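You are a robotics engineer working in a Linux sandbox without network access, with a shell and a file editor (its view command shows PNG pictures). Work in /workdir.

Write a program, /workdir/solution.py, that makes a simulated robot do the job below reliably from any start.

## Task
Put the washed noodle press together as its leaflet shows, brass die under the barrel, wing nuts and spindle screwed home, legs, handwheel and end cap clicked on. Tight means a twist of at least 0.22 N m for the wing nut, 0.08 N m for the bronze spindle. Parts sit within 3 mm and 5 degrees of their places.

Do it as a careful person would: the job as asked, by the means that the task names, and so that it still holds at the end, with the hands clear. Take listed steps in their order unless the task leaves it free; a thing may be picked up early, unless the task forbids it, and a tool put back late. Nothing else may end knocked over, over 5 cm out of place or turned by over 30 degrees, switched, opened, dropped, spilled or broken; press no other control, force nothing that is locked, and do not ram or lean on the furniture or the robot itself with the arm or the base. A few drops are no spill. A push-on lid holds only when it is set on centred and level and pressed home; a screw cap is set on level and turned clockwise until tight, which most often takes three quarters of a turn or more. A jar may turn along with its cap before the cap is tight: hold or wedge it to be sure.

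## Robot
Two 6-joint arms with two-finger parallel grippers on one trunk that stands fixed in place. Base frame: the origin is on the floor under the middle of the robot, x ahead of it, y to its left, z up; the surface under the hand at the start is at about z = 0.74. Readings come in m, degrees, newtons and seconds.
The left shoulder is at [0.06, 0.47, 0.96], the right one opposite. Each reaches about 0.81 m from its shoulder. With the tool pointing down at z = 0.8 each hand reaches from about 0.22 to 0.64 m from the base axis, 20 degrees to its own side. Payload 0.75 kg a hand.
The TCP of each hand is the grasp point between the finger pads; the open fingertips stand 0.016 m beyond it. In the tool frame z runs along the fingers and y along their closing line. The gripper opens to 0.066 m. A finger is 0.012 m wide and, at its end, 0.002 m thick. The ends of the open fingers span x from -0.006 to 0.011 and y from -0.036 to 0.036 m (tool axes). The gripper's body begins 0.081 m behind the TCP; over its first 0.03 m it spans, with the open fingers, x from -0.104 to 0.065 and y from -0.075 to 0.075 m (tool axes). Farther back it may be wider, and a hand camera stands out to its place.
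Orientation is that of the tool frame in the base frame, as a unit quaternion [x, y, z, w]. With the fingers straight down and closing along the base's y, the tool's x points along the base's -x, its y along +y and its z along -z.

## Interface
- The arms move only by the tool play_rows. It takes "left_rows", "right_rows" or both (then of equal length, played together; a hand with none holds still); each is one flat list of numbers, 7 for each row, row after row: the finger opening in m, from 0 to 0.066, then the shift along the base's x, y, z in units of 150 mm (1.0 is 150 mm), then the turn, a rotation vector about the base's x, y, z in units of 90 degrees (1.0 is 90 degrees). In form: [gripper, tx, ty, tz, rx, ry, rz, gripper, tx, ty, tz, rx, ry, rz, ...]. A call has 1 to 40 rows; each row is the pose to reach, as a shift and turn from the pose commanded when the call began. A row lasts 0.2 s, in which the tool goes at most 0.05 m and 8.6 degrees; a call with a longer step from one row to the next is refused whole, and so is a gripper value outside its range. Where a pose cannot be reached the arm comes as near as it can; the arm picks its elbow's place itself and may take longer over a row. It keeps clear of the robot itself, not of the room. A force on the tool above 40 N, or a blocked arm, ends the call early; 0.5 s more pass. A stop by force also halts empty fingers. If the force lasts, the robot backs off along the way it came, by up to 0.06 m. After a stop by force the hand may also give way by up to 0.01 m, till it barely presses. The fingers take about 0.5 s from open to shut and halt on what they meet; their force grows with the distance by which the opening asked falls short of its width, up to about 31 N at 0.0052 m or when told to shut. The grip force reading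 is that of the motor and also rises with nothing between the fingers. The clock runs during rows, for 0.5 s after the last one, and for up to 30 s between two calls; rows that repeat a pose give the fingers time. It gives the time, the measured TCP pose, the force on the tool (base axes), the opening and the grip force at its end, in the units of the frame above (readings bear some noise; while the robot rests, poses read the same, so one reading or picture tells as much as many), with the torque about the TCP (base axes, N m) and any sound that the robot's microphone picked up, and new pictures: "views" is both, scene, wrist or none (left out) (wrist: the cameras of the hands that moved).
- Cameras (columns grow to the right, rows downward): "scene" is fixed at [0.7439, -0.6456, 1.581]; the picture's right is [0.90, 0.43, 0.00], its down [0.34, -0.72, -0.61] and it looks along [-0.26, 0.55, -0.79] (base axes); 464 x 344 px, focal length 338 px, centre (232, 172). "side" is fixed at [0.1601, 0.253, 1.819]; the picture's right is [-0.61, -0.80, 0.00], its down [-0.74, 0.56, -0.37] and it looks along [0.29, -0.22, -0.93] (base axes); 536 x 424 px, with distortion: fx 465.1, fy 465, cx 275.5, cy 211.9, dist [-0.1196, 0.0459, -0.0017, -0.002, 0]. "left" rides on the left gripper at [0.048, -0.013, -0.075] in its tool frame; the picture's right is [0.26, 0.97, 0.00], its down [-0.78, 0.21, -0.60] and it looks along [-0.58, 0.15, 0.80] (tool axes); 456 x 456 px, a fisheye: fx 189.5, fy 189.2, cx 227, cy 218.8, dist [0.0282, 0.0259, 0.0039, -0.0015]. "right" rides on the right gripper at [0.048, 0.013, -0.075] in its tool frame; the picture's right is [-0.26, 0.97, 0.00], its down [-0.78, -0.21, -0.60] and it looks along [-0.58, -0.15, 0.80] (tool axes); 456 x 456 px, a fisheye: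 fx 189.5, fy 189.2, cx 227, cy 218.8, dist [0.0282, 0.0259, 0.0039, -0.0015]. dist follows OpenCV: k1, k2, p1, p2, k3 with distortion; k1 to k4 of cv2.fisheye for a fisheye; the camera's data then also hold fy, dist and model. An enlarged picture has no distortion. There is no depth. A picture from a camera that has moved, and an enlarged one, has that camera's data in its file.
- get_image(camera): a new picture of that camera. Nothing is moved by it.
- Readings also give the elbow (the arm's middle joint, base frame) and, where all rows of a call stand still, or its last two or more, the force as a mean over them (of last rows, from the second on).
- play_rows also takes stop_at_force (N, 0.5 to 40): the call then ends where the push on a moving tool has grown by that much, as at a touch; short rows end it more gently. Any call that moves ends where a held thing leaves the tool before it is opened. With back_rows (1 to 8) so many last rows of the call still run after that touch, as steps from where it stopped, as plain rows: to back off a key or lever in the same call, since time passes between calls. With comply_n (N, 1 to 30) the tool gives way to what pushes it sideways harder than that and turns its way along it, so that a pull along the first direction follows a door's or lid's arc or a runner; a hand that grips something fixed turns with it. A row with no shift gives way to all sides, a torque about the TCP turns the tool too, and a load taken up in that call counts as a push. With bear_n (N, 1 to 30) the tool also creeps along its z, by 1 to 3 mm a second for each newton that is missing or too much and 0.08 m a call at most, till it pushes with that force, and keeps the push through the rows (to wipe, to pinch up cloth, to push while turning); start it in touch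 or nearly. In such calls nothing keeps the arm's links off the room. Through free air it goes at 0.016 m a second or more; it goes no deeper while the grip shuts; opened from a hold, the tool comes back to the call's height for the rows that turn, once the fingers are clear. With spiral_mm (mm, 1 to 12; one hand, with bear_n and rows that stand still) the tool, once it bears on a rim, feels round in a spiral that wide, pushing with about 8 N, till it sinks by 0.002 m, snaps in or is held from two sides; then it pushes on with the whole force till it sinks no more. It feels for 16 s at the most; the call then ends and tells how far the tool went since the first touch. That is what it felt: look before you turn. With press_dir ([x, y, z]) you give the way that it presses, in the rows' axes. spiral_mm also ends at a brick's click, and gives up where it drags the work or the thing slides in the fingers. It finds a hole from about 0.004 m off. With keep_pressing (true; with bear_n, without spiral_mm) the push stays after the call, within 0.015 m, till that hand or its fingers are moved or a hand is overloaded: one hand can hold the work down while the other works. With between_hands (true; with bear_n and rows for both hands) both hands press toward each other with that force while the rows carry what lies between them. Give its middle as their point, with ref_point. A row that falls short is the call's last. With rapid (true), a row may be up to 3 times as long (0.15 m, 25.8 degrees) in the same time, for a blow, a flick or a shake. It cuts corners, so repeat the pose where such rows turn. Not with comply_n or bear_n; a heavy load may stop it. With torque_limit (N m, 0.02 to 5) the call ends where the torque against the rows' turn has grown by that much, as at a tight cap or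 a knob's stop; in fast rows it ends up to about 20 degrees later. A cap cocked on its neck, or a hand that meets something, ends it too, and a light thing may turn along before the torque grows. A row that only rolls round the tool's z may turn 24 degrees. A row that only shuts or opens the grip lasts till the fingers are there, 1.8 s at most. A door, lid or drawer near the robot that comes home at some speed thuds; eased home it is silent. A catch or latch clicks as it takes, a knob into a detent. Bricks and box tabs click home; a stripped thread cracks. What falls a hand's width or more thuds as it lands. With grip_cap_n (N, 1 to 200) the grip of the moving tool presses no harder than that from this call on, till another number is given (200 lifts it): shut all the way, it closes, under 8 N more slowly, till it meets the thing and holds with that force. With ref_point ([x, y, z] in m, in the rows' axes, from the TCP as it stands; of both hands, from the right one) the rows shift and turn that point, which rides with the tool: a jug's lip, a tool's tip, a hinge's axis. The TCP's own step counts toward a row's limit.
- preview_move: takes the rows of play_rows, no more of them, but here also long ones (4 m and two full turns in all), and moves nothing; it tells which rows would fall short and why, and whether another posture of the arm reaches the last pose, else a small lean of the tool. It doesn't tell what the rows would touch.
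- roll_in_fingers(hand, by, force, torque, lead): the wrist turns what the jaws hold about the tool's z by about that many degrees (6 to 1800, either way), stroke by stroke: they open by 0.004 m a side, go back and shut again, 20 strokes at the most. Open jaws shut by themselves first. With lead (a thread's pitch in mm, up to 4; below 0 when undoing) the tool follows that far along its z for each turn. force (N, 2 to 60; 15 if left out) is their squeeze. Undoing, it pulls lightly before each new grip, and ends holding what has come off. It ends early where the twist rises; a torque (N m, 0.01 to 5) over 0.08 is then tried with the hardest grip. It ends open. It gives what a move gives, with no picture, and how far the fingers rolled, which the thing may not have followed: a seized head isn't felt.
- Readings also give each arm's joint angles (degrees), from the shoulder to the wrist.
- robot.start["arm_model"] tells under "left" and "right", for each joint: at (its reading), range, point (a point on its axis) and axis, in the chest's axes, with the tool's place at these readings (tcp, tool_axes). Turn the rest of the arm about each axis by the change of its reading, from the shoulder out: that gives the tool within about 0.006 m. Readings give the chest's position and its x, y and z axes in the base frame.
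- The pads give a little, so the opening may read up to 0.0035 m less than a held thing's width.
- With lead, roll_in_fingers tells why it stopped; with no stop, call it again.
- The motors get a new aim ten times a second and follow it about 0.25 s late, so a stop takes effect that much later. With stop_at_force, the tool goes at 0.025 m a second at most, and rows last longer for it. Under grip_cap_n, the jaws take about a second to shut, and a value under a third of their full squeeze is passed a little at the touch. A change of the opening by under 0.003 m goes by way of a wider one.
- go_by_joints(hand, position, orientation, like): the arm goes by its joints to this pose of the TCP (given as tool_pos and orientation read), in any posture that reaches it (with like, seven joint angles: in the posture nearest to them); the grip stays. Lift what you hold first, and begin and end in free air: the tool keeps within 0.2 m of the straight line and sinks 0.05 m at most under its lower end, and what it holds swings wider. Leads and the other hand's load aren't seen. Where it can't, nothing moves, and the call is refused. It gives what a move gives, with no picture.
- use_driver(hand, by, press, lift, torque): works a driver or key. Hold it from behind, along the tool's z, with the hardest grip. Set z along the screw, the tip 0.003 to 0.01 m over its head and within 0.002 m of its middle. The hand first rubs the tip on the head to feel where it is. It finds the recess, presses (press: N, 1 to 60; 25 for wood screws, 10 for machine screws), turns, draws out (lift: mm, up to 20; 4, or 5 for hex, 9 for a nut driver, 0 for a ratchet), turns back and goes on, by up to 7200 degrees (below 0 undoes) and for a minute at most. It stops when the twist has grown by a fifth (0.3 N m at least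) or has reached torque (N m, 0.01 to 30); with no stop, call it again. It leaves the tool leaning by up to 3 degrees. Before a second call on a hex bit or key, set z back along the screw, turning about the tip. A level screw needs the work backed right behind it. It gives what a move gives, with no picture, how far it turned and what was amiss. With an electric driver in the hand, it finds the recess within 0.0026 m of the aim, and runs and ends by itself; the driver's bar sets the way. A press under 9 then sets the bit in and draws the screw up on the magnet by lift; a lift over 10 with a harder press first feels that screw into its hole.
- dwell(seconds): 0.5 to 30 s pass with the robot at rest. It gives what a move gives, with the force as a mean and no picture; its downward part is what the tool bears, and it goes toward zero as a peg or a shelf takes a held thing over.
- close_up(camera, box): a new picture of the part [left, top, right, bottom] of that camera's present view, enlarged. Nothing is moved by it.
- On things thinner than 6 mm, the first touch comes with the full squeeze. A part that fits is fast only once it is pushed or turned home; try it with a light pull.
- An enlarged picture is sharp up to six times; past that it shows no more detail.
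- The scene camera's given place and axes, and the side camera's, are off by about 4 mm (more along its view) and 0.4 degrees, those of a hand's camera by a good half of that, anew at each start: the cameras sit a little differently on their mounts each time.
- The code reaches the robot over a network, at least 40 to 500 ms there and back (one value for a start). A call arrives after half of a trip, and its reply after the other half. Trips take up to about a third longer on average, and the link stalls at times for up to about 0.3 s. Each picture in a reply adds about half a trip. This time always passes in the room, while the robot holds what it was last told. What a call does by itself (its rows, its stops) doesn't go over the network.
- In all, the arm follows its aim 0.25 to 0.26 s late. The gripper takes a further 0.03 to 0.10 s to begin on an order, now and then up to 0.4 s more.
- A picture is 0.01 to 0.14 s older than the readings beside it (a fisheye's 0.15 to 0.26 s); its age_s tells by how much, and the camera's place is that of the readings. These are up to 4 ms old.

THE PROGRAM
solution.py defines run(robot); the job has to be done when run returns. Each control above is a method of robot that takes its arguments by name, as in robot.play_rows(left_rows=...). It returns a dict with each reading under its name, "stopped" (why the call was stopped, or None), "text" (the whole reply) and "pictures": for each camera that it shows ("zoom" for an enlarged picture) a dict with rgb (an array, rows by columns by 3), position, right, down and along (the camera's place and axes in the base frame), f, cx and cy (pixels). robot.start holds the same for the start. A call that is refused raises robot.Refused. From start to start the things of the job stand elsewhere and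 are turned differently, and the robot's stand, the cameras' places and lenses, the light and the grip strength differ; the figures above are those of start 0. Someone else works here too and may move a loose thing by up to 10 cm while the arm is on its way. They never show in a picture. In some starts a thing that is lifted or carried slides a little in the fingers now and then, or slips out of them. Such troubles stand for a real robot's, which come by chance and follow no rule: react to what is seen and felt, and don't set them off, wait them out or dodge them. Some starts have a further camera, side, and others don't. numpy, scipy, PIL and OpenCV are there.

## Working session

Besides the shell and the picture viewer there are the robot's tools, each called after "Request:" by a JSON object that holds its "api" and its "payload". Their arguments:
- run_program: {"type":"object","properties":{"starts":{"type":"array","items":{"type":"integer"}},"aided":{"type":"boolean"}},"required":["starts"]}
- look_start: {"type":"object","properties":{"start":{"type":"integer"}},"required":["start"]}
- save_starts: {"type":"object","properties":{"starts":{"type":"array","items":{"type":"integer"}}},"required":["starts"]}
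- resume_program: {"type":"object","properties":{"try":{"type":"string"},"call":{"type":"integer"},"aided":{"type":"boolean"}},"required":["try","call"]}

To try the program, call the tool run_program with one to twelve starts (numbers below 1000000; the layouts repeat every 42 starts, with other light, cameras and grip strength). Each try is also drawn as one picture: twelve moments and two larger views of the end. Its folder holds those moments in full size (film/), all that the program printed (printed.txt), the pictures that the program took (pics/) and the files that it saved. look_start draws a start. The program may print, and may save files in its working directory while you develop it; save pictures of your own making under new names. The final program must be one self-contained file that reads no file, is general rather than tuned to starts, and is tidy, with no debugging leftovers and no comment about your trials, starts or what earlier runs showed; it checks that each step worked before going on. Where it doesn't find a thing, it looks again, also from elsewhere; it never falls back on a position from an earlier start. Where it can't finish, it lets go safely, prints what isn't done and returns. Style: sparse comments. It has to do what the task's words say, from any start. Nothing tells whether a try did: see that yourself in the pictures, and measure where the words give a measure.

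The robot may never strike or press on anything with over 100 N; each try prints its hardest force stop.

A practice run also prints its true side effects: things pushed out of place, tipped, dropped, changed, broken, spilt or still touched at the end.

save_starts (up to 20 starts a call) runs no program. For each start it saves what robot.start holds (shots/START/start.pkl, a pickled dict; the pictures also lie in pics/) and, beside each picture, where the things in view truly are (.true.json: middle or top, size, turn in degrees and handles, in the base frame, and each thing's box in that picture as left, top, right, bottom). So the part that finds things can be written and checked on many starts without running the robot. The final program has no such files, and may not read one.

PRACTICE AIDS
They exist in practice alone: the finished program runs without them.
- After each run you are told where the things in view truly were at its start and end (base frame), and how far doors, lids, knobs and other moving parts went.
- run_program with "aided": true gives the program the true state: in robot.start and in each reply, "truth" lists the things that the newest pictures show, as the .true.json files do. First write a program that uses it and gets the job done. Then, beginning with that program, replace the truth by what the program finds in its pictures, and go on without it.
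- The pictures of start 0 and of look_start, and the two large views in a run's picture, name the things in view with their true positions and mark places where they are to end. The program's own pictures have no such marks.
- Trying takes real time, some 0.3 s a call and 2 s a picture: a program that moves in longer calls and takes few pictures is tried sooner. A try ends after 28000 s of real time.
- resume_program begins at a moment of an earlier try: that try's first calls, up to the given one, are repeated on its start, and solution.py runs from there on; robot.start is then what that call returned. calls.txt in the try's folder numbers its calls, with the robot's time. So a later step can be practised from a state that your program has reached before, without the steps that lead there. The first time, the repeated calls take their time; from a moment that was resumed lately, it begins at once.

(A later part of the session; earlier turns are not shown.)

```bash
cd /workdir; cat src/c_vision.py src/d_arm.py
```

```text
# ---------------------------------------------------------------- pictures and edge fitting

class View:
    """A picture with its lens and the best known pose of its camera."""

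    def __init__(self, picture):
        self.rgb = np.ascontiguousarray(picture["rgb"])
        self.size = np.array(self.rgb.shape[1::-1])
        self.focal = np.array([picture["f"], picture.get("fy", picture["f"])], float)
        self.centre = np.array([picture["cx"], picture["cy"]], float) - PIXEL_MIDDLE
        self.model, self.dist = picture.get("model"), picture.get("dist")
        axes = np.array([picture["right"], picture["down"], picture["along"]], float).T
        self.given = frame(picture["position"], Rotation.from_matrix(axes).as_matrix())
        self.pose = self.given.copy()
        self.blockers = []
        self._slopes = None

    @property
    def eye(self):
        return self.pose[:3, 3]

    def lens(self, Q):
        z = Q[..., 2:]
        if self.model == "fisheye":
            r = np.linalg.norm(Q[..., :2], axis=-1, keepdims=True) + 1e-12
            t = np.arctan2(r, z)
            k, s = self.dist, t * t
            uv = Q[..., :2] * (t * (1 + s * (k[0] + s * (k[1] + s * (k[2] + s * k[3])))) / r)
        else:
            uv = Q[..., :2] / np.maximum(z, 1e-4)
            if self.model == "radial":
                k1, k2, p1, p2, k3 = self.dist
                u, v = np.clip(uv[..., 0], -1.3, 1.3), np.clip(uv[..., 1], -1.3, 1.3)
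                s = u * u + v * v
                g = 1 + s * (k1 + s * (k2 + s * k3))
                uv = np.stack([u * g + 2 * p1 * u * v + p2 * (s + 2 * u * u), v * g + p1 * (s + 2 * v * v) + 2 * p2 * u * v], -1)
        return uv * self.focal + self.centre

    def project(self, P):
        return self.lens((np.asarray(P) - self.eye) @ self.pose[:3, :3])

    def inside(self, uv, margin=3):
        ok = np.all((uv > margin) & (uv < self.size - 1 - margin), -1)
        if self.model == "fisheye":
            ok &= np.linalg.norm(uv - self.centre, axis=-1) < 0.47 * self.size[0] - margin
        return ok

    @property
    def slopes(self):
        if self._slopes is None:
            image = cv2.GaussianBlur(np.sqrt(self.rgb.astype(np.float32) + 20) * 20, (0, 0), 0.8)
            self._slopes = [cv2.Sobel(image, cv2.CV_32F, 1 - k, k, ksize=3, scale=1 / 8) for k in (0, 1)]
        return self._slopes

    def strength(self, uv, normal):
        """Colour change across the normal at pixels uv (N, K, 2), damped where the change runs another way."""
        uv = uv.astype(np.float32)
        gx, gy = (cv2.remap(g, uv, None, cv2.INTER_LINEAR) for g in self.slopes)
        nx, ny = (normal[:, k, None, None].astype(np.float32) for k in (0, 1))
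        across, along = ((gx * nx + gy * ny) ** 2).mean(-1), ((gy * nx - gx * ny) ** 2).mean(-1)
        return np.sqrt(across) * (across / (across + along + 0.05)) ** 2

    def colours(self, P):
        uv = self.project(P).astype(np.float32)
        return cv2.remap(self.rgb, uv.reshape(1, -1, 2), None, cv2.INTER_LINEAR)[0].astype(float)

    def hidden(self, P, others):
        """Which points lie behind the given (shape, pose, margin) bodies or behind the robot."""
        hidden = np.zeros(len(P), bool)
        ray = self.eye - P
        length_sq = (ray ** 2).sum(1) + 1e-12
        for shape, T, grow in list(others) + self.blockers:
            to = apply(T, shape.middle) - P
            near = to - ray * np.clip((to * ray).sum(1) / length_sq, 0, 1)[:, None]
            test = np.nonzero(~hidden & ((near ** 2).sum(1) < (shape.radius + grow) ** 2))[0]
            if len(test):
                back = inv(T)
                hidden[test] = shape.hides(apply(back, P[test]), apply(back, self.eye), grow)
        return hidden

    def visible_edges(self, shape, T, others=()):
        P, D = shape.edges(apply(inv(T), self.eye))
        P, D = apply(T, P), D @ T[:3, :3].T
        keep = self.inside(self.project(P))
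        P, D = P[keep], D[keep]
        keep = ~self.hidden(P, [(shape, T, -0.12 * MM), *others])
        return P[keep], D[keep]


class Edges:
    """Model edge points of one view, with the picture's edges found along their normals."""

    PEAKS = 6

    def __init__(self, view, P, D):
        self.view, self.P = view, P
        self.uv = view.project(P)
        jac = np.stack([view.project(P + e * 1e-5) - self.uv for e in np.eye(3)], -1) / 1e-5
        self.tangent = unit(np.einsum("nij,nj->ni", jac, D))
        self.normal = self.tangent[:, ::-1] * [1, -1]
        self.pull = np.einsum("ni,nij->nj", self.normal, jac)

    def jacobian(self, pivot):
        return np.c_[self.pull, np.cross(self.P - pivot, self.pull)]

    def search(self, reach):
        steps = np.arange(-reach - 1, reach + 2.0)
        line = self.uv[:, None] + steps[None, :, None] * self.normal[:, None]
        g = sum(self.view.strength(line + k * self.tangent[:, None], self.normal) for k in (-1.5, 0, 1.5)) / 3
        a, b, c = g[:, :-2], g[:, 1:-1], g[:, 2:]
        peak = (b >= a) & (b > c) & self.view.inside(line[:, 1:-1], 1)
        worth = np.where(peak, b * b / (b * b + 2.0 ** 2) * (0.6 + 0.4 * b / (b + 10)), 0)
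        where = steps[1:-1] + 0.5 * (a - c) / np.minimum(a - 2 * b + c, -1e-6) * peak
        order = np.argsort(-worth, 1)[:, :self.PEAKS + reach // 4]
        return np.take_along_axis(where, order, 1), np.take_along_axis(worth, order, 1)


def solve_edges(J, where, worth, start, reach, rng):
    """The change x, in units of its prior's spread, that lays the model edges (moving by J x) on found ones."""
    size = J.shape[1]
    per_point = min(1.0, 120 / len(J))

    def merit(x, width):
        miss = (where - (J @ x)[:, None]) / width
        return (worth * np.exp(-0.5 * miss * miss)).max(1).sum() * per_point - 0.25 * np.sum((x + start) ** 2)

    def settle(x, widths):
        for width in widths:
            w = worth * np.exp(-0.5 * ((where - (J @ x)[:, None]) / width) ** 2)
            total = w.sum(1)
            aim = (w * where).sum(1) / (total + 1e-9)
            weight = total / (total + 0.15) * worth.max(1) * per_point / max(width, 1.0) ** 2
            H = (J.T * weight) @ J + np.eye(size)
            x = np.linalg.solve(H, J.T @ (weight * aim) - start)
        return x, H

    seeds = [np.zeros(size)]
    if reach > 6:
        cells = np.arange(-reach - 2, reach + 3)
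        rows = np.arange(len(J))[::max(1, len(J) // 200)]
        cloud = rng.normal(size=(1200, size)) * rng.uniform(0.2, 1.4, (1200, 1)) - start
        for width in np.geomspace(reach / 6, 1.3, 4):
            table = (worth[rows, None] * np.exp(-0.5 * ((where[rows, None] - cells[:, None]) / width) ** 2)).max(2)
            table = (table - 0.7 * table.mean(1, keepdims=True)).astype(np.float32)
            index = np.clip(np.rint(cloud @ J[rows].T).astype(int) + reach + 2, 0, len(cells) - 1)
            score = table[np.arange(len(rows)), index].mean(1) * 120 - 0.25 * ((cloud + start) ** 2).sum(1)
            best = cloud[np.argsort(-score)[:24]]
            step = np.linalg.cholesky(np.linalg.inv(J[rows].T @ J[rows] / len(rows) / width ** 2 + 4 * np.eye(size)))
            jitter = rng.normal(size=(600, size)) @ step.T * rng.uniform(0.1, 0.9, (600, 1))
            cloud = np.vstack([best, np.repeat(best, 25, 0) + jitter])
        seeds += list(best[:12:3])
    tries = [settle(x, (2.0, 1.5, 1.2, 1.0, 0.8, 0.8)) for x in seeds]
    x, H = max(tries, key=lambda t: merit(t[0], 0.9))
    miss = np.abs(where - (J @ x)[:, None])
    return x, H, float((worth * (miss < 1.3)).max(1).mean())


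class Fit:
    """A fitted pose, its covariance as shift and turn about pivot, and how well the edges agreed."""

    def __init__(self, pose, cov=None, pivot=None, quality=0.0, count=0):
        self.pose, self.cov, self.pivot, self.quality, self.count = pose, cov, pivot, quality, count


def fit_pose(T, spread, pivot, edges_at, sign, rounds=3, most=40):
    """Refines T within spread (6 x n) about pivot; edges_at(T) gives the Edges that move with it, or against it."""
    rng = np.random.default_rng(1)
    x, fit = np.zeros(spread.shape[1]), Fit(T)
    for k in range(rounds):
        groups = [e for e in edges_at(fit.pose) if len(e.P)]
        if sum(len(e.P) for e in groups) < 12:
            return Fit(T)
        J = sign * np.vstack([e.jacobian(pivot + spread[:3] @ x) for e in groups]) @ spread
        reach = int(np.clip(2.5 * np.percentile(np.linalg.norm(J, axis=1), 80), 4, most))
        reach = min(reach, (most, 9, 4)[min(k, 2)])
        found = [e.search(reach) for e in groups]
        step, H, quality = solve_edges(J, np.vstack([f[0] for f in found]), np.vstack([f[1] for f in found]), x, reach, rng)
        x = x + step
        fit = Fit(nudged(T, spread @ x, pivot), spread @ np.linalg.inv(H) @ spread.T, pivot, quality, len(J))
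    return fit


def thinned(P, D, most):
    keep = np.linspace(0, len(P) - 1, most).astype(int) if len(P) > most else slice(None)
    return P[keep], D[keep]


def fit_body(views, shape, T, spread, others=(), **options):
    def edges_at(pose):
        return [Edges(v, *thinned(*v.visible_edges(shape, pose, others), 260)) for v in views]

    return fit_pose(T, spread, apply(T, shape.middle), edges_at, 1, **options)


def spread_of(shift, turn):
    """Columns of independent errors: shift in mm and turn in degrees, each one number or three."""
    S = np.diag(np.r_[np.broadcast_to(shift, 3) * MM, np.broadcast_to(turn, 3) * DEG])
    return S[:, np.diag(S) > 0]


def fit_camera(views, bodies, T, spread, extra=(), **options):
    """Refines the pose T that the views' cameras ride on, from the edges of known (shape, pose) bodies."""
    mounts = [inv(T) @ v.pose for v in views]
    riders = [[(s, inv(T) @ pose, grow) for s, pose, grow in v.blockers] for v in views]

    def carry(pose):
        for v, mount, rider in zip(views, mounts, riders):
            v.pose, v.blockers = pose @ mount, [(s, pose @ local, grow) for s, local, grow in rider]

    def edges_at(pose):
        carry(pose)
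        groups = []
        for v in views:
            seen = [v.visible_edges(s, at, [(o, p, -0.12 * MM) for o, p in bodies if p is not at] + list(extra)) for s, at in bodies]
            groups.append(Edges(v, *evenly(v, np.vstack([p for p, _ in seen]), np.vstack([d for _, d in seen]), 500)))
        return groups

    fit = fit_pose(T, spread, T[:3, 3], edges_at, -1, **options)
    carry(fit.pose)
    return fit


def evenly(view, P, D, most):
    """Edge points thinned so that none crowd in the picture."""
    if len(P):
        cell = np.floor(view.project(P) / 4).astype(int)
        keep = np.sort(np.unique(cell[:, 0] * 4096 + cell[:, 1], return_index=True)[1])
        P, D = P[keep], D[keep]
    return thinned(P, D, most)




# ---------------------------------------------------------------- arms

OPEN = 0.066
JOINT_ZEROS = np.array([0, -78.795, -11.19, 0, -0.04, 0])
FRICTION = np.array([0.13, 1.15, 0.42, 0.1, 0.14, 0.1]) * DEG
SAG = np.array([0, 0.2, 0.09, 0.65, 0.65, 0]) * DEG
GIVE = np.array([0.09, 0.2, 0.09, 0.65, 0.65, 0.65]) * DEG
JOINT_LIMITS = np.array([[-170, -170, 3, -170, -100, -174], [170, -9.1, 165, 170, 125, 174]]) * DEG
STILL = np.array([0.015, 0.015, 0.03, 0.04, 0.03, 0.04]) * DEG
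OFFSET_SPREAD = np.array([1.3, 1.3, 1.3, 3, 3, 2.5]) * DEG
LINK_MASSES = (0.8, 0.7, 0.2, 0.7)


class Setback(Exception):
    """A step did not go as planned."""


def jacobian_at(shoulder, q):
    T, points, axes = forward(shoulder, q)
    return T, np.r_[np.cross(axes, T[:3, 3] - points).T, axes.T]


def weight_torques(shoulder, q):
    T, P, A = forward(shoulder, q)
    centres = [(P[1] + P[2]) / 2, (P[2] + P[3]) / 2, P[4], P[5] + 0.08 * T[:3, 2]]
    loads = list(zip(LINK_MASSES, centres, (2, 3, 4, 6)))
    return np.array([sum(m * 9.8 * np.cross(UP, c - P[j]) @ A[j] for m, c, k in loads if k > j) for j in range(6)])


class Misreading:
    """Learns how the true tool pose differs from the read one: joint offsets plus a part that varies with posture."""

    def __init__(self, shoulder):
        self.shoulder, self.samples, self.solved = shoulder, [], None

    def rigid_part(self):
        """The joints' offsets and the shoulder's shift."""
        if self.solved is None:
            return np.zeros(6), np.zeros(3)
        x = self.solved[1].T @ self.solved[3]
        return x[:6] * OFFSET_SPREAD, x[6:9] * 7 * MM

    def features(self, q):
        T, J = jacobian_at(self.shoulder, q)
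        slide = np.r_[np.eye(3), np.zeros((3, 3))]
        return np.hstack([J * OFFSET_SPREAD, slide * 7 * MM, slide @ T[:3, :3] * 2 * MM])

    def kernel(self, qa, Fa, qb, Fb):
        apart = (((qa[:, None] - qb[None]) / [0.3, 0.35, 0.5, 0.6, 0.6, 1.0]) ** 2).sum(-1)
        local = np.diag([2.2 * MM] * 3 + [0.55 * DEG] * 3) ** 2
        return Fa @ Fb.T + np.kron(0.85 * np.exp(-0.5 * apart) + 0.15 * np.exp(-8 * apart), local)

    def add(self, q, error, cov):
        noise = cov + np.diag([0.35 * MM] * 3 + [0.1 * DEG] * 3) ** 2
        self.samples = [s for s in self.samples if np.abs(s[0] - q).max() > 0.05][-45:] + [(q, self.features(q), error, noise)]
        qs, F = np.array([s[0] for s in self.samples]), np.vstack([s[1] for s in self.samples])
        K = self.kernel(qs, F, qs, F)
        for i, s in enumerate(self.samples):
            K[6 * i:6 * i + 6, 6 * i:6 * i + 6] += s[3]
        K = np.linalg.inv(K)
        self.solved = qs, F, K, K @ np.concatenate([s[2] for s in self.samples])

    def predict(self, q):
        F = self.features(q)
        cov = self.kernel(q[None], F, q[None], F)
        if self.solved is None:
            return np.zeros(6), cov
        qs, Fs, K, weights = self.solved
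        cross = self.kernel(q[None], F, qs, Fs)
        return cross @ weights, cov - cross @ K @ cross.T


class Arm:
    """One arm. Its moves are aimed at read poses, and lead each joint by the lag that its friction causes."""

    def __init__(self, link, hand):
        self.link, self.hand = link, hand
        start = link.last
        self.shoulder = np.array(start["arm_model"][hand]["point"][1]) + np.round(start["chest position"], 3)
        self.signs = np.array([-1, 1, 1, -1, 1, -1]) if hand == "left" else np.ones(6)
        self.misreading = Misreading(self.shoulder)
        self.command = self.reported
        self.opening = OPEN
        self.learned = np.zeros((2, 6))
        self.held = None
        self.eye = start["pictures"][hand]
        self.mount = self.find_mount()

    def reading(self, name):
        return self.link.last[f"{self.hand}_{name}"]

    @property
    def reported(self):
        return frame(self.reading("tool_pos"), Rotation.from_quat(self.reading("orientation")).as_matrix())

    @property
    def angles(self):
        """The joint angles that agree best with the angles and the pose as read."""
        q = (np.delete(self.reading("joint angles"), 2) * self.signs + JOINT_ZEROS) * DEG
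        T, J = jacobian_at(self.shoulder, q)
        weights = 1 / np.array([0.12 * MM] * 3 + [0.09 * DEG] * 3)
        J = J * weights[:, None]
        return q + np.linalg.solve(J.T @ J + np.eye(6) / (0.03 * DEG) ** 2, J.T @ (gap(T, self.reported) * weights))

    @property
    def read(self):
        return self.pose_at(self.angles)

    @property
    def width(self):
        return float(self.reading("gripper_width"))

    def joints(self, T):
        return joints_for(self.shoulder, T)

    def pose_at(self, q):
        return forward(self.shoulder, q)[0]

    def true_of(self, T):
        return nudged(T, self.misreading.predict(self.joints(T))[0])

    def read_of(self, T):
        guess = T
        for _ in range(3):
            guess = nudged(T, -self.misreading.predict(self.joints(guess))[0])
        return guess

    def true_joints(self, T):
        """The joint readings, roughly, for any array of true tool poses."""
        offsets, shift = self.misreading.rigid_part()
        return joints_for(self.shoulder + shift, T) - offsets

    def rough_pose(self, q):
        offsets, shift = self.misreading.rigid_part()
        return forward(self.shoulder + shift, q + offsets)[0]

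    def margin(self, T):
        return reach_margin(self.true_joints(T))

    def forearm(self, T):
        """Points under and beside the forearm for an array of tool poses."""
        _, points, axes = forward(self.shoulder, self.joints(T))
        below = np.cross(axes[2], axes[3])
        ring = np.stack([below, axes[2], -axes[2], unit(below + axes[2]), unit(below - axes[2])], 1) * 0.038
        return np.concatenate([(points[3] - axes[3] * back)[:, None] + ring for back in np.arange(0, 0.2, 0.025)], 1)

    def lags(self, q):
        """Command minus joint angle while each joint runs down (row 0) or up (row 1)."""
        load = weight_torques(self.shoulder, q)
        friction = FRICTION + np.eye(6)[1] * 0.12 * DEG * (load[1] - 7)
        sag = -load * SAG
        return np.array([sag - friction, sag + friction]) + self.learned

    def resync(self, T=None):
        """Makes the commanded pose known again."""
        T = self.command if T is None else T
        self.link.call("go_by_joints", hand=self.hand, position=T[:3, 3].tolist(), like=list(self.reading("joint angles")),
                       orientation=Rotation.from_matrix(T[:3, :3]).as_quat().tolist())
        self.command = T

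    def play(self, poses, openings=None, **options):
        """Plays commanded poses, with further rows between any that lie too far apart."""
        openings = [self.opening] * len(poses) if openings is None else openings
        steps, last = [], self.command
        for T, opening in zip(poses, openings):
            d = gap(last, T)
            count = int(max(norm(d[:3]) / 0.047, norm(d[3:]) / (8.2 * DEG))) + 1
            steps += [(nudged(last, d * (k + 1) / count), opening) for k in range(count)]
            last = T
        while steps:
            rows = []
            for T, opening in steps[:40]:
                d = gap(self.command, T)
                if norm(d[3:]) > 170 * DEG:
                    break
                rows += [float(opening), *(d[:3] / 0.15).tolist(), *(d[3:] / (90 * DEG)).tolist()]
            (T, self.opening), steps = steps[len(rows) // 7 - 1], steps[len(rows) // 7:]
            reply = self.link.call("play_rows", **{f"{self.hand}_rows": rows}, **options)
            self.command = T
            if reply["stopped"] or "out of reach" in reply["text"]:
                self.command = self.read
                raise Setback(f"the {self.hand} arm was stopped ({reply['stopped'] or 'out of reach'})")
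        return reply

    def follow(self, path, learn=True, **options):
        """Runs through joint angles, one set to a row, after a row that takes up the friction."""
        q = self.angles
        lead, ways, poses = self.joints(self.command) - q, np.zeros(6), []
        for target in path:
            low, high = self.lags(target)
            moves = np.abs(target - q) > STILL
            ways = np.where(moves, np.sign(target - q), ways)
            before, lead = lead, np.where(ways > 0, high, np.where(ways < 0, low, lead))
            if not poses and np.abs(lead - before)[1:3].max() > 0.5 * DEG:
                poses.append(self.pose_at(q + before + 0.85 * (lead - before)))
            q = np.where(moves, target, q)
            poses.append(self.pose_at(np.clip(target + lead, *JOINT_LIMITS)))
        reply = self.play(poses, **options)
        if learn:
            miss = np.clip(target - self.angles, -0.5 * FRICTION, 0.5 * FRICTION)
            for j in np.nonzero(ways)[0]:
                self.learned[int(ways[j] > 0), j] += miss[j] * (0.6 if j == 1 else 0.3)
        return reply

    def line(self, *poses, pace=5 * MM, **options):
        """Goes straight to one read pose after the other, slowing toward each."""
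        start, path = self.read, []
        for T in poses:
            d = gap(start, T)
            count = int(max(norm(d[:3]), norm(d[3:]) * 0.15) / pace) + 2
            path += [self.joints(nudged(start, d * (1 - (1 - k / count) ** 2))) for k in range(1, count + 1)]
            start = T
        return self.follow(path, **options)

    def push(self, q, forces, **options):
        """Leans on what the hand touches at joint angles q with one force (and torque) after the other."""
        J = jacobian_at(self.shoulder, q)[1]
        low, high = self.lags(q)
        poses = []
        for force in forces:
            give = J.T @ np.r_[force, np.zeros(6 - len(force))] * GIVE
            command = q + give + (low + high) / 2 + np.clip(2 * give, (low - high) / 2, (high - low) / 2)
            poses.append(self.pose_at(np.clip(command, *JOINT_LIMITS)))
        return self.play(poses, **options)

    def grip(self, *openings, force=200):
        self.play([self.command] * (len(openings) + 1), openings + openings[-1:], grip_cap_n=force)

    def views(self, *balls, whole=False):
        """The hand camera's pictures of (centre, radius) balls, placed where the hand is believed, and that pose."""
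        self.link.call("dwell", seconds=0.6)
        lens, tool = View(self.eye), self.true_of(self.read)
        lens.pose = tool @ self.mount
        views = [self.link.enlarged(self.hand, lens, *ball) for ball in balls]
        if whole:
            views.append(View(self.link.call("get_image", camera=self.hand)["pictures"][self.hand]))
        tool = self.true_of(self.read)
        for view in views:
            view.pose, view.blockers = tool @ self.mount, hand_bodies(tool, self.width + 2 * MM, 1.5 * MM)
        return views, tool

    def find_mount(self):
        """Places the camera on the hand by the outlines of the open fingers."""
        view = View(self.eye)
        view.pose = inv(self.reported) @ view.given
        outline = Shape()
        for side in (-1, 1):
            for a, b in FINGER_OUTLINE:
                ends = (np.array([a, b]) + [0, self.width / MM / 2, 0]) * [1, side, 1]
                outline.line(*ends, count=int(norm(ends[1] - ends[0]) / 2) + 1)

        def edges_at(pose):
            view.pose = pose
            return [Edges(view, outline.points, outline.tangents)]

        fit = fit_pose(view.pose, spread_of([2, 2, 3], 0.25), view.eye, edges_at, -1, rounds=4)
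        return fit.pose


class Link:
    """The robot and its latest readings."""

    def __init__(self, robot):
        self.robot, self.last, self.sounds = robot, dict(robot.start), []

    def call(self, name, **arguments):
        try:
            reply = getattr(self.robot, name)(**arguments)
        except self.robot.Refused as refusal:
            raise Setback(f"{name} was refused: {refusal}") from None
        self.last.update(reply)
        for line in reply["text"].splitlines():
            if line.startswith("heard"):
                self.sounds += re.findall("snap|pop|crack|thud", line)
        DEV.call(name, arguments, reply)  # dev
        return reply

    def enlarged(self, camera, view, centre, radius):
        """An enlarged picture that holds the ball round centre."""
        ray = unit(centre - view.eye)
        side = unit(np.cross(ray, view.pose[:3, 1]))
        ring = [np.cos(a) * side + np.sin(a) * np.cross(ray, side) for a in np.arange(8) * np.pi / 4]
        uv = view.project(centre + radius * np.array(ring))
        low, high = np.clip(uv.min(0), 0, view.size - 20), np.clip(uv.max(0), 20, view.size)
        box = [int(v) for v in np.r_[low, np.maximum(high, low + 20)]]
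        return View(self.call("close_up", camera=camera, box=box)["pictures"]["zoom"])
```

```bash
cd /workdir; cat src/e_search.py src/f_plan.py
```

```text
# ---------------------------------------------------------------- finding the parts

# Brightness, red against green and blue against green, as logarithms relative to the bench:
# the dull and the glossy look of each paint, and the spread about them.
PAINTS = {
    "white": ((0.15, 0.22, -0.14), (0.6, 0.25, -0.15), (0.3, 0.12, 0.11)),
    "grey": ((-0.1, 0.17, -0.1), (0.45, 0.24, -0.14), (0.35, 0.1, 0.09)),
    "black": ((-1.3, 0.18, -0.06), (-0.5, 0.2, -0.08), (0.4, 0.14, 0.11)),
    "brass": ((-0.4, 0.38, -0.95), (0.1, 0.28, -0.55), (0.45, 0.17, 0.22)),
    "bronze": ((-0.9, 0.5, -0.55), (0.1, 0.45, -0.65), (0.5, 0.22, 0.3)),
    "orange": ((-0.25, 0.65, -0.6), (0.05, 0.45, -0.47), (0.4, 0.18, 0.16)),
    "green": ((-0.55, -0.22, -0.31), (-0.1, 0.02, -0.16), (0.35, 0.12, 0.08)),
    "blue": ((-0.3, -0.36, 0.36), (0.05, -0.06, 0.14), (0.3, 0.15, 0.09)),
    "red": ((-0.8, 1.5, -0.27), (0.0, 0.58, -0.11), (0.5, 0.25, 0.16)),
    "mirror": ((-0.6, -0.07, 0.05), (-0.1, 0.15, -0.07), (0.4, 0.15, 0.11)),
    "bench": ((-0.6, -0.06, 0.05), (0.2, 0.09, -0.05), (0.2, 0.1, 0.075)),
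    "steel": ((-1.0, 0.15, -0.05), (0.4, 0.2, -0.11), (0.4, 0.12, 0.1)),
}


class Kind:
    """A sort of part: its shape, paint, how many there are, and after what turn it looks the same."""

    def __init__(self, name, shape, paint, count=1, period=0.0, rests=0.0):
        self.name, self.shape, self.paint, self.count = name, SHAPES[shape], paint, count
        self.period, self.rests = period * DEG, BENCH + rests
        low, high = self.shape.low, self.shape.high
        P = np.random.default_rng(0).uniform(low - [0.012, 0.012, 0], high + [0.012, 0.012, 0], (9000, 3))
        d = self.shape.distance(P)
        self.inner, self.outer = P[d < max(d.min() / 2, -2 * MM)][:40], P[(d > 4 * MM) & (d < 10 * MM)][:160]
        self.size = float(max(high[:2]))
        self.large = self.size > 0.06


KINDS = {k.name: k for k in (
    Kind("base", "base", "green", period=360), Kind("table", "table", "grey", period=180),
    Kind("yoke", "yoke", "green", period=180), Kind("handwheel", "wheel", "red"), Kind("dish", "dish", "white"),
    Kind("seal", "seal", "orange", rests=0.01), Kind("lid", "lid", "blue"), Kind("barrel", "barrel", "mirror"),
    Kind("piston", "piston", "white"), Kind("brass die", "die", "brass"), Kind("black die", "die", "black"),
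    Kind("white die", "die", "white"), Kind("spindle", "spindle", "bronze"), Kind("holder", "holder", "white", period=90),
    Kind("leg", "leg", "mirror", 4), Kind("end cap", "cap", "black"), Kind("wing nut", "nut", "steel", 2, period=180))}

WORK_AREA = np.array([[0.27, -0.45], [0.75, 0.53]])


def grid(xs, ys, z):
    return np.stack(np.broadcast_arrays(xs[:, None], ys[None], z), -1)


def bench_colour(view):
    P = grid(np.arange(*WORK_AREA[:, 0], 0.006), np.arange(*WORK_AREA[:, 1], 0.006), BENCH).reshape(-1, 3)
    P = P[view.inside(view.project(P))]
    c = view.colours(P) if len(P) else np.zeros((0, 3))
    c = c[(c[:, 2] > 1.12 * c[:, 0] + 4) & (c[:, 2] > 0.9 * c[:, 1])]
    return np.median(c, 0).astype(np.float32) if len(c) > 20 else None


def tones_of(rgb, bench):
    f = np.log((rgb.astype(np.float32) + 12) / (bench + 12))
    return np.stack([f.mean(-1), f[..., 0] - f[..., 1], f[..., 2] - f[..., 1]], -1)


def paint_match(tones, paint):
    dull, glossy, spread = np.array(PAINTS[paint], np.float32)
    d, run = (tones - dull) / spread, (glossy - dull) / spread
    d -= np.clip(d @ run / (run @ run), 0, 1)[..., None] * run
    return np.exp(-0.5 * np.minimum(np.einsum("...i,...i", d, d), 6) ** 2)


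class Sheet:
    """What one camera sees, laid flat on the bench at a pixel to the millimetre."""

    CORNER, SIZE, WAYS = np.array([0.16, -0.58]), (720, 1240), 8

    def __init__(self, views):
        self.eye = views[0].eye.copy()
        self.weight = np.zeros(self.SIZE, np.float32)
        self.tones = np.zeros(self.SIZE + (3,), np.float16)
        self.lines = np.zeros((self.WAYS,) + self.SIZE, np.int8)
        self.painted = None
        for view in views:
            self.add(view)
        self.bands = np.array([cv2.blur(cv2.dilate(line.astype(np.int16), np.ones((7, 7))), (5, 5)) for line in self.lines], np.int8)

    def add(self, view):
        P = grid(*(self.CORNER[k] + (np.arange(0, self.SIZE[k], 4) + 1.5) * MM for k in (0, 1)), BENCH)
        uv = view.project(P)
        seen, bench = view.inside(uv), bench_colour(view)
        seen[seen] = ~view.hidden(P[seen], [])
        if seen.sum() < 50 or bench is None:
            return
        du, dv = np.gradient(uv, axis=(0, 1))
        sharp = np.sqrt(np.abs(du[..., 0] * dv[..., 1] - du[..., 1] * dv[..., 0])) / 4
        rows, cols = np.nonzero(seen)
        part = np.s_[rows.min():rows.max() + 1, cols.min():cols.max() + 1]
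        area = tuple(slice(s.start * 4, s.stop * 4) for s in part)

        def fine(a):
            return cv2.resize(a[part].astype(np.float32), None, fx=4, fy=4)

        weight = fine(np.minimum(sharp, 1 + sharp / 20)) * (fine(seen) > 0.99)
        rgb = cv2.remap(view.rgb, fine(uv), None, cv2.INTER_LINEAR, borderMode=cv2.BORDER_REPLICATE)
        tones = tones_of(rgb, bench)
        image = cv2.GaussianBlur(tones * np.float32([1, 0.6, 0.6]), (0, 0), 0.7)
        gx, gy = (cv2.Sobel(image, cv2.CV_32F, k, 1 - k, ksize=3, scale=1 / 8) for k in (0, 1))
        xx, xy, yy = ((a * b).sum(-1) for a, b in ((gx, gx), (gx, gy), (gy, gy)))
        total = xx + yy + 1e-9
        level = total / (total + (0.04 * np.clip(weight, 0.4, 1)) ** 2)
        better = weight > self.weight[area]
        for k in range(self.WAYS):
            c, s = np.cos(k * np.pi / self.WAYS), np.sin(k * np.pi / self.WAYS)
            line = (level * ((c * c * yy - 2 * c * s * xy + s * s * xx) / total) ** 4).astype(np.float32)
            line = cv2.dilate(line, np.ones((2, 2))) - cv2.GaussianBlur(line, (0, 0), 5)
            self.lines[k][area][better] = (line[better] * 120).astype(np.int8)
        self.tones[area][better], self.weight[area][better] = tones[better], weight[better]

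    def cast(self, P):
        """Where points fall on the sheet, and how far that moves when they do."""
        gain = (self.eye[2] - BENCH) / np.maximum(self.eye[2] - P[..., 2:], 0.01)
        return (self.eye[:2] + (P[..., :2] - self.eye[:2]) * gain - self.CORNER) / MM, gain / MM

    def cover(self, shape, T):
        """Takes what a known thing hides out of the search."""
        a = np.arange(24) * np.pi / 12
        for at, z0, z1, half, boxy, _ in shape.solids:
            ring = np.c_[np.cos(a), np.sin(a)]
            ring = at + (np.sign(ring + 1e-6) if boxy else ring) * (half + 2.5 * MM)
            P = apply(T, np.vstack([np.c_[ring, 0 * a + z] for z in (z0, z1 + 2 * MM)]))
            cv2.fillConvexPoly(self.weight, cv2.convexHull(np.clip(self.cast(P)[0][:, ::-1], -4e3, 4e3).astype(np.int32)), 0)

    def paint(self, paint):
        if self.painted is None or self.painted[0] != paint:
            half = paint_match(self.tones[::2, ::2].astype(np.float32), paint)
            self.painted = paint, cv2.resize(half, None, fx=2, fy=2)
        return self.painted[1]

    def cells(self, P, moves):
        at, gain = self.cast(P)
        at = (at.astype(np.float32) + 0.5 + gain.astype(np.float32) * moves[:, None].astype(np.float32)).astype(np.int32)
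        return np.clip(at[..., 0], 0, self.SIZE[0] - 1) * self.SIZE[1] + np.clip(at[..., 1], 0, self.SIZE[1] - 1)

    def mean(self, values, cells, offset=0):
        w = self.weight.ravel()[cells]
        known = w > 0
        return (values.ravel()[cells + offset] * known).sum(1) / np.maximum(known.sum(1), 0.6 * cells.shape[1] + 1e-6), w.mean(1)

    def score(self, kind, T, moves, rough=False):
        """How well the part at T, moved by each of moves, agrees with the sheet; and how well that is seen."""
        shape, paint, eye = kind.shape, self.paint(kind.paint), apply(inv(T), self.eye)
        inner, weight = self.mean(paint, self.cells(apply(T, kind.inner), moves))
        beside = ~shape.hides(kind.outer + 0.3 * unit(kind.outer - eye), eye, 3 * MM)
        outer = self.mean(paint, self.cells(apply(T, kind.outer[beside][:30]), moves))[0] if beside.any() else 0
        P, D = thinned(*shape.edges(eye), 150)
        keep = ~shape.hides(P, eye, -0.12 * MM)
        P, D = thinned(apply(T, P[keep]), D[keep] @ T[:3, :3].T, 90 if kind.large else 60)
        run = self.cast(P + D * MM)[0] - self.cast(P)[0]
        way = np.rint(np.arctan2(run[:, 1], run[:, 0]) * self.WAYS / np.pi).astype(int) % self.WAYS
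        edges = self.mean(self.bands if rough else self.lines, self.cells(P, moves), way * self.weight.size)[0] / 120
        return edges + 0.5 * inner - (0.35 * outer if kind.paint != "mirror" else 0), weight


def weighed(scores, weights):
    """The cameras' common verdict; glare in one of them does not outvote a clear view."""
    scores, weights = np.array(scores), np.array(weights) ** 2
    mean = (scores * weights).sum(0) / np.maximum(weights.sum(0), 0.1)
    return np.maximum(mean, (scores * (weights > 0.2)).max(0) - 0.1)


def scan(sheets, kind, area):
    """The places in the area where the part might stand, best first."""
    large = kind.large
    step = 5 * MM if large else 2 * MM
    xs, ys = (np.arange(*area[:, k], step) for k in (0, 1))
    places = grid(xs, ys, 0.0)[..., :2]
    turns = np.arange(0, min(kind.period, np.pi), (6 if large else 30) * DEG) if kind.period else [0.0]
    scores, weights = np.zeros((2, len(sheets), len(turns), len(xs), len(ys)), np.float32)
    for n, sheet in enumerate(sheets):
        span = int(max((0.35 if large else 0.22) * (sheet.eye[2] - BENCH), 0.05) / step)
        for i, j in itertools.product(range(0, len(xs), span), range(0, len(ys), span)):
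            tile = places[i:i + span, j:j + span]
            centre = tile.mean((0, 1))
            moves = (tile - centre).reshape(-1, 2)
            cells = sheet.cells(apply(flat(*centre, kind.rests), kind.inner[:10] * [0.3 if large else 1, 0.3 if large else 1, 1]), moves)
            match, weight = sheet.mean(sheet.paint(kind.paint), cells)
            weights[n, :, i:i + span, j:j + span] = weight.reshape(tile.shape[:2])
            rows, cols = np.nonzero(match.reshape(tile.shape[:2]) > 0.25)
            for k, turn in enumerate(turns if len(rows) else []):
                moves = tile[rows, cols] - centre
                scores[n, k, i + rows, j + cols] = sheet.score(kind, flat(*centre, kind.rests, turn), moves, large)[0]
        for k in range(0 if large else len(turns)):
            scores[n, k] = cv2.dilate(scores[n, k], np.ones((3, 3)))
    total = weighed(scores, weights)
    best, found = cv2.GaussianBlur(total.max(0), (3, 3), 0.6), []
    for _ in range(kind.count + (2 if large else 3)):
        i, j = np.unravel_index(best.argmax(), best.shape)
        if best[i, j] > 0.12:
            found.append(flat(*places[i, j], kind.rests, turns[total[:, i, j].argmax()]))
        best[np.linalg.norm(places - places[i, j], axis=-1) < max(0.012, 0.3 * kind.size)] = 0
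    return found


def sharpen(sheets, kind, T):
    """The best pose near T, and its score."""
    large = kind.large
    steps = np.arange(-8, 8.1, 1.33) if large else np.arange(-5, 5.1)
    moves = grid(steps * MM, steps * MM, 0.0)[..., :2].reshape(-1, 2)
    turns = np.arange(-6, 6.1, 1.5) if large else np.arange(-24, 25, 8) if kind.period else np.zeros(1)
    scores, weights, poses = [], [], []
    for sheet in sheets:
        tries = [sheet.score(kind, spin(T, turn * DEG), moves) for turn in turns]
        k, n = np.unravel_index(np.argmax([score for score, _ in tries]), (len(turns), len(moves)))
        scores.append(tries[k][0][n])
        weights.append(tries[k][1][n])
        poses.append([*moves[n], turns[k] * DEG])
    x, y, turn = np.average(poses, 0, np.array(weights) ** 2 * np.maximum(scores, 0.01) ** 4 + 1e-12)
    return float(weighed(scores, weights)), spin(shifted(T, [x, y, 0]), turn)


def search(sheets, kind, area=WORK_AREA):
    """Scores and poses of the likeliest places of the part, best first."""
    starts = scan(sheets, kind, area)
    if kind.period > np.pi:
        starts = [spin(T, k * np.pi) for T in starts[:3] for k in range(2)]
    return sorted((sharpen(sheets, kind, T) for T in starts), key=lambda found: -found[0])
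# ---------------------------------------------------------------- room to move

FAR = 0.03
LEAST_ROOM, LEAST_MARGIN = 3 * MM, 3 * MM
CLUTTER_HEIGHT = 0.05


class Thing:
    def __init__(self, kind, pose, shape=None):
        self.kind, self.pose, self.shape = kind, pose, shape or kind.shape
        self.name = kind.name if kind else ""
        self.fitted = False

    @property
    def body(self):
        return self.shape, self.pose


class Scene:
    """The known things, and a map of where anything else stands."""

    def __init__(self):
        self.things = []
        self.apart = np.full(Sheet.SIZE, 1.0, np.float32)
        self.height = np.full(Sheet.SIZE, CLUTTER_HEIGHT, np.float32)
        self.bare = np.zeros(Sheet.SIZE, np.float32)

    def named(self, name):
        return [t for t in self.things if t.name == name]

    def covers(self, but=None):
        return [(t.shape, t.pose, -0.12 * MM) for t in self.things if t is not but]

    def map_clutter(self, sheets):
        seen = np.any([s.weight > 0 for s in sheets], 0)
        bench = np.any([(s.weight > 0) & (paint_match(s.tones.astype(np.float32), "bench") > 0.4) for s in sheets], 0)
        x, y, _ = np.moveaxis(grid(*(Sheet.CORNER[k] + np.arange(Sheet.SIZE[k]) * MM for k in (0, 1)), 0.0), -1, 0)
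        own = np.zeros(Sheet.SIZE, bool)
        for thing in self.things:
            near = np.hypot(x - thing.pose[0, 3], y - thing.pose[1, 3]) < thing.shape.radius + FAR
            P = apply(inv(thing.pose), np.c_[x[near], y[near], 0 * x[near] + thing.pose[2, 3] + 4 * MM])
            own[near] |= thing.shape.distance(P) < 0.016
        odd = cv2.morphologyEx((seen & ~bench & ~own).astype(np.uint8), cv2.MORPH_OPEN, np.ones((5, 5)))
        self.bare = cv2.distanceTransform(((seen | own) & (odd == 0)).astype(np.uint8), cv2.DIST_L2, 3) * MM
        odd = cv2.morphologyEx(odd * (x > WORK_AREA[0, 0] + 0.01), cv2.MORPH_CLOSE, np.ones((13, 13)))
        depth = cv2.distanceTransform(odd, cv2.DIST_L2, 3) * MM
        odd[(y < -0.3) & (x < 0.66) & (depth < 0.025)] = 0
        self.apart = cv2.distanceTransform(1 - odd, cv2.DIST_L2, 3) * MM
        self.height = np.clip(1.8 * depth * ((x > 0.62) & (np.abs(y) < 0.33)), CLUTTER_HEIGHT, 0.25)

    def lookup(self, table, P):
        at = np.clip(((P[..., :2] - Sheet.CORNER) / MM).astype(int), 0, np.array(Sheet.SIZE) - 1)
        return table[at[..., 0], at[..., 1]]

    def distances(self, P, target=None, bonus=0.0):
        """How far points lie from everything, up to FAR; from the target, bonus is added."""
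        z = P[:, 2] - BENCH
        d = np.minimum(z, FAR)
        d = np.minimum(d, np.maximum(P[:, 0] - 0.19, z - 0.11))
        low = np.nonzero((z < CLUTTER_HEIGHT + FAR) | (P[:, 0] > 0.62))[0]
        above = z[low] - self.lookup(self.height, P[low])
        d[low] = np.minimum(d[low], np.hypot(self.lookup(self.apart, P[low]), np.maximum(above, 0)))
        x, y = P[:, 0].copy(), P[:, 1].copy()
        for thing in self.things:
            centre, span = apply(thing.pose, thing.shape.middle), np.abs(thing.pose[:3, :3]) @ (thing.shape.high - thing.shape.middle) + FAR
            near = np.nonzero((z < centre[2] + span[2] - BENCH) & (np.abs(x - centre[0]) < span[0]) & (np.abs(y - centre[1]) < span[1]))[0]
            if len(near):
                own = thing.shape.distance(apply(inv(thing.pose), P[near]))
                d[near] = np.minimum(d[near], own + (bonus[near % len(bonus)] if thing is target else 0))
        return d

    def room(self, arm, poses, width, load=None, target=None, close=True):
        """The least room round the hand, forearm and load (shape, pose in the hand) at each tool pose."""
        poses = np.asarray(poses).reshape(-1, 4, 4)
        if len(poses) > 100:
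            return np.concatenate([self.room(arm, part, width, load, target, close) for part in np.array_split(poses, len(poses) // 50)])
        P, allowed, pads = hand_skin(arm.hand, width)
        if load:
            P = np.vstack([P, apply(load[1], load[0].hull)])
        P = np.concatenate([P @ np.swapaxes(poses[:, :3, :3], 1, 2) + poses[:, None, :3, 3], arm.forearm(poses)], 1)
        allowed, bonus = (np.pad(a * close, (0, P.shape[1] - len(a))) for a in (allowed, pads * 7 * MM))
        d = self.distances(P.reshape(-1, 3), target, bonus).reshape(P.shape[:2])
        return np.where(d > -0.7 * MM, d + allowed, d).min(1, initial=FAR)


def route(scene, arm, goal, width, load=None):
    """Joint angles, one set to a row, that take the arm clear of everything to the true pose goal."""
    start = arm.true_of(arm.read)
    poses = [start, goal]
    for end in (start, goal):
        inward = unit((arm.shoulder - end[:3, 3]) * [1, 1, 0])
        backward = unit(-end[:3, 2] * [1, 1, 0] + 0.05 * inward)
        moves = [UP * up + inward * back for up, back in ((0.04, 0), (0.1, 0), (0.07, 0.05), (0.16, 0.04), (0.1, 0.13), (0.22, 0.13))]
        moves += [-0.05 * end[:3, 2], -0.11 * end[:3, 2], 0.06 * backward + 0.015 * UP, 0.11 * backward + 0.04 * UP]
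        poses += [shifted(end, d) for d in moves]
        poses += [frame(arm.shoulder - inward * out + UP * up, tool_turn(np.arctan2(-inward[1], -inward[0]), 25 * DEG))
                  for out, up in ((0.4, 0.05), (0.42, 0.16))]
    poses = np.array(poses)
    poses = poses[(arm.margin(poses) > 0) | (np.arange(len(poses)) < 2)]
    nodes = arm.true_joints(poses)
    nodes[0], nodes[1] = arm.angles, arm.joints(arm.read_of(goal))
    ends = scene.room(arm, poses[:2], width, load, close=False)
    offsets = [gap(arm.rough_pose(nodes[k]), poses[k]) for k in (0, 1)]
    scale = np.array([0.55, 0.55, 0.4, 0.2, 0.22, 0.17])

    def length(a, b):
        return norm((nodes[a] - nodes[b]) * scale)

    def leg(a, b):
        count = int(length(a, b) / 0.012) + 2
        qs = nodes[a] + np.linspace(0, 1, count)[:, None] * (nodes[b] - nodes[a])
        away = np.linalg.norm((qs[:, None] - nodes[:2]) * scale, axis=-1)
        tools = arm.rough_pose(qs)
        tools[:, :3, 3] += np.exp(-away / 0.08) @ np.array(offsets)[:, :3]
        room = scene.room(arm, tools, width, load, close=False)
        needed = np.minimum(0.026, (np.minimum(ends, 0.012) - 2.5 * MM + 0.16 * np.maximum(away - 0.04, 0)).min(1))
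        return qs, room, float((room - needed).min())

    for slack in (0, 4 * MM, 9 * MM):
        queue, done = [(length(0, 1), 0.0, [0], [])], set()
        while queue:
            _, cost, path, legs = heapq.heappop(queue)
            if path[-1] in done:
                continue
            if len(path) > 1:
                qs, room, spare = leg(*path[-2:])
                if spare < -slack:
                    continue
                legs = legs + [(qs, room)]
            if path[-1] == 1:
                return paced(legs, scale)
            done.add(path[-1])
            for n in set(range(len(nodes))) - done:
                total = cost + length(path[-1], n) + 0.02
                heapq.heappush(queue, (total + length(n, 1), total, path + [n], legs))
    raise Setback(f"the {arm.hand} arm has no clear way")


def paced(legs, scale):
    """Rows along the legs: slow where room is short, at corners and at both ends."""
    rows = []
    for qs, room in legs:
        total = norm((qs[-1] - qs[0]) * scale) + 1e-6
        room = cv2.erode(room.astype(np.float32), np.ones((5, 1))).ravel()
        gone = 0.0
        while gone < total:
            pace = np.interp(np.interp(gone / total, np.linspace(0, 1, len(room)), room), [0.008, FAR], [0.007, 0.034])
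            gone = min(total, gone + min(pace, 0.008 + 0.7 * gone, 0.003 + 0.45 * (total - gone)))
            rows.append(qs[0] + (qs[-1] - qs[0]) * gone / total)
    return rows


# ---------------------------------------------------------------- grasps

class Grasp:
    """The tool's pose in a part's frame, the part's width there, and the squeeze."""

    def __init__(self, pose, width, force, cost, play=22, give=0.0):
        self.pose, self.width, self.force, self.cost, self.give = pose, width * MM, force, cost, give * MM
        self.opening = min(OPEN, self.width + play * MM)
        self.release = min(OPEN, self.width + 10 * MM)


# Height of the lowest fingertip corner, depth of the part's axis on the pads, width (all mm) and squeeze (N).
PINCHES = {"leg": (32, 2, 22, 200), "table": (9.5, 10, 50.3, 200), "seal": (0, 11, 58.7, 9), "barrel": (40, 3, 58.3, 200),
           "piston": (60, 8, 18, 200), "lid": (7.5, 9, 58.3, 200), "yoke": (2, 8, 36, 200), "wing nut": (1.5, 10, 18, 200),
           "spindle": (33, 8, 29.7, 200), "handwheel": (10.7, 10, 27.9, 200), "end cap": (2, 9, 22, 200),
           "brass die": (10.5, 10, 44, 200), "black die": (6, 9, 44, 200), "white die": (6, 9, 44, 200)}


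def pinch(tip, depth, tilt, azimuth=0.0, x=0.0):
    R = tool_turn(azimuth, tilt)
    z = tip + (16 - depth) * np.cos(tilt) + 4.5 * abs(np.sin(tilt))
    return frame((np.array([x, 0, z]) - R @ [2.5, 0, depth]) * MM, R)


def grasps_for(name):
    grasps = []
    for tilt in np.arange(-20, 66, 5) * DEG:
        cost = ((tilt - 22 * DEG) / (25 * DEG)) ** 2
        if name == "dish":
            for side in (-1, 1):
                wall = frame((0, side * 35.5 * MM, 13 * MM), about(0, -side * 19 * DEG))
                grasps.append(Grasp(wall @ pinch(0, 9, tilt), 3, 200, cost, 17))
            continue
        tip, depth, width, force = PINCHES[name]
        if name == "table":
            grasps += [Grasp(pinch(tip, depth, tilt, a * DEG), width, force, cost) for a in range(0, 180, 10)]
        elif name == "yoke":
            for x, skew in itertools.product((0, -12, -24), np.array([0, -14, 14, -28, 28, -40, 40]) * DEG):
                across = width / np.cos(skew) + 11 * abs(np.tan(skew))
                grasps.append(Grasp(pinch(tip, depth, tilt, skew, x), across, force, cost + (x / 12) ** 2 + (skew / 0.16) ** 2, give=across - width))
        else:
            grasps.append(Grasp(pinch(tip, depth, tilt), width, force, cost))
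            if name == "barrel":
                grasps.append(Grasp(pinch(52, 8, tilt), width, force, cost + 0.5))
            if name == "wing nut":
                grasps.append(Grasp(pinch(4, 9, tilt, np.pi / 2), 37.6, 15, cost + 1.5, 18))
    return grasps


def turns_of(period):
    return np.arange(0, 2 * np.pi - 1e-6, period or 10 * DEG)


def rate(scene, arm, grasps, place, period, target=None, rise=0.0):
    """For each grasp the least cost of working at the part's pose place, and the part's pose turned to suit."""
    turned = place @ np.array([flat(0, 0, 0, a) for a in turns_of(period)])
    tools = turned[None] @ np.array([g.pose for g in grasps])[:, None]
    raised = tools.copy()
    raised[..., 2, 3] += rise
    margin = np.minimum(arm.margin(tools), arm.margin(raised))
    q = arm.true_joints(tools)
    costs = (np.maximum(0.045 - margin, 0) / 0.02) ** 2 + (q[..., 3] / 1.1) ** 2 + (q[..., 5] / 2.0) ** 2 + 0.03 / np.maximum(margin, 1e-4)
    costs[margin < LEAST_MARGIN] = np.inf
    widths = np.array([g.opening if target else g.release for g in grasps])
    for width in set(widths):
        test = np.isfinite(costs) & (widths == width)[:, None]
        if test.any():
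            room = np.minimum(scene.room(arm, tools[test], width, target=target), scene.room(arm, (tools[test] + raised[test]) / 2, width, target=target))
            costs[test] += np.where(room < LEAST_ROOM, np.inf, (np.maximum(0.016 - room, 0) / 0.005) ** 2 + 0.01 / np.maximum(room - 2 * MM, 1e-4))
    return costs.min(1), turned[costs.argmin(1)]


class Plan:
    """One arm takes a part, turned as source, with a grasp and sets it down at goal."""

    def __init__(self, cost, arm, grasp, source, goal):
        self.cost, self.arm, self.grasp, self.source, self.goal = cost, arm, grasp, source, goal
        self.resting = False


def best_plan(arms, grasps, takes, puts):
    plans = []
    for arm, (take, sources), (put, goals) in zip(arms, takes, puts):
        costs = take + put + [g.cost for g in grasps]
        k = int(costs.argmin())
        plans.append(Plan(costs[k], arm, grasps[k], sources[k], goals[k]))
    return min(plans, key=lambda p: p.cost)


def rests_for(scene, thing):
    """Free places on the bench that both arms reach, roomiest first."""
    P = grid(np.arange(0.3, 0.62, 0.01), np.arange(-0.3, 0.4, 0.01), BENCH).reshape(-1, 3)
    room = scene.lookup(scene.bare, P)
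    for other in scene.things:
        for z in (4 * MM, 12 * MM):
            room = np.minimum(room, other.shape.distance(apply(inv(other.pose), P + UP * z)))
    room = room - min(thing.shape.high[:2])
    merit, places = np.minimum(room, 0.06) - 0.15 * np.hypot(P[:, 0] - 0.33, P[:, 1]), []
    merit[room < 0.011] = -np.inf
    while len(places) < (6 if thing.kind.large else 10) and np.isfinite(merit.max()):
        places.append(P[merit.argmax()])
        merit[np.linalg.norm(P - places[-1], axis=1) < 0.04] = -np.inf
    rests = [flat(*p, a) for p in places for a in (np.arange(0, np.pi, 20 * DEG) if thing.kind.period else [0])]
    foot = thing.shape.hull[thing.shape.hull[:, 2] < 0.02] * [1, 1, 0] + UP * FAR
    return [T for T in rests if not thing.kind.large or fits(scene, apply(T, foot))]


def fits(scene, foot):
    lows = [other.shape.distance(apply(inv(other.pose), foot - UP * (FAR - 6 * MM))).min() for other in scene.things]
    return min(lows) > 0.011 and scene.lookup(scene.bare, foot).min() > 0.008


def plan_move(scene, arms, thing, goal, rise, goal_period=None):
    """The plan that takes the thing to its goal; or, where that is much better, first to a rest on the bench."""
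    grasps, period = grasps_for(thing.name), thing.kind.period
    takes = [rate(scene, arm, grasps, thing.pose, period, thing, 0.03) for arm in arms]
    scene.things.remove(thing)
    try:
        puts = [rate(scene, arm, grasps, goal, period if goal_period is None else goal_period, None, rise) for arm in arms]
        plan = best_plan(arms, grasps, takes, puts)
        floor = min(take.min() for take, _ in takes) + min((put + [g.cost for g in grasps]).min() for put, _ in puts)
        detour = 9.0
        for rest in rests_for(scene, thing) if plan.cost > floor + detour else []:
            stand_in = Thing(thing.kind, rest)
            scene.things.append(stand_in)
            there = [rate(scene, arm, grasps, rest, period, stand_in, 0.03) for arm in arms]
            scene.things.remove(stand_in)
            first, second = best_plan(arms, grasps, takes, there), best_plan(arms, grasps, there, puts)
            first.cost += second.cost + detour - 3
            first.resting = True
            plan = min(plan, first, key=lambda p: p.cost)
    finally:
        scene.things.append(thing)
    if not np.isfinite(plan.cost):
        raise Setback(f"no hand can take the {thing.name} to its place")
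    return plan
```

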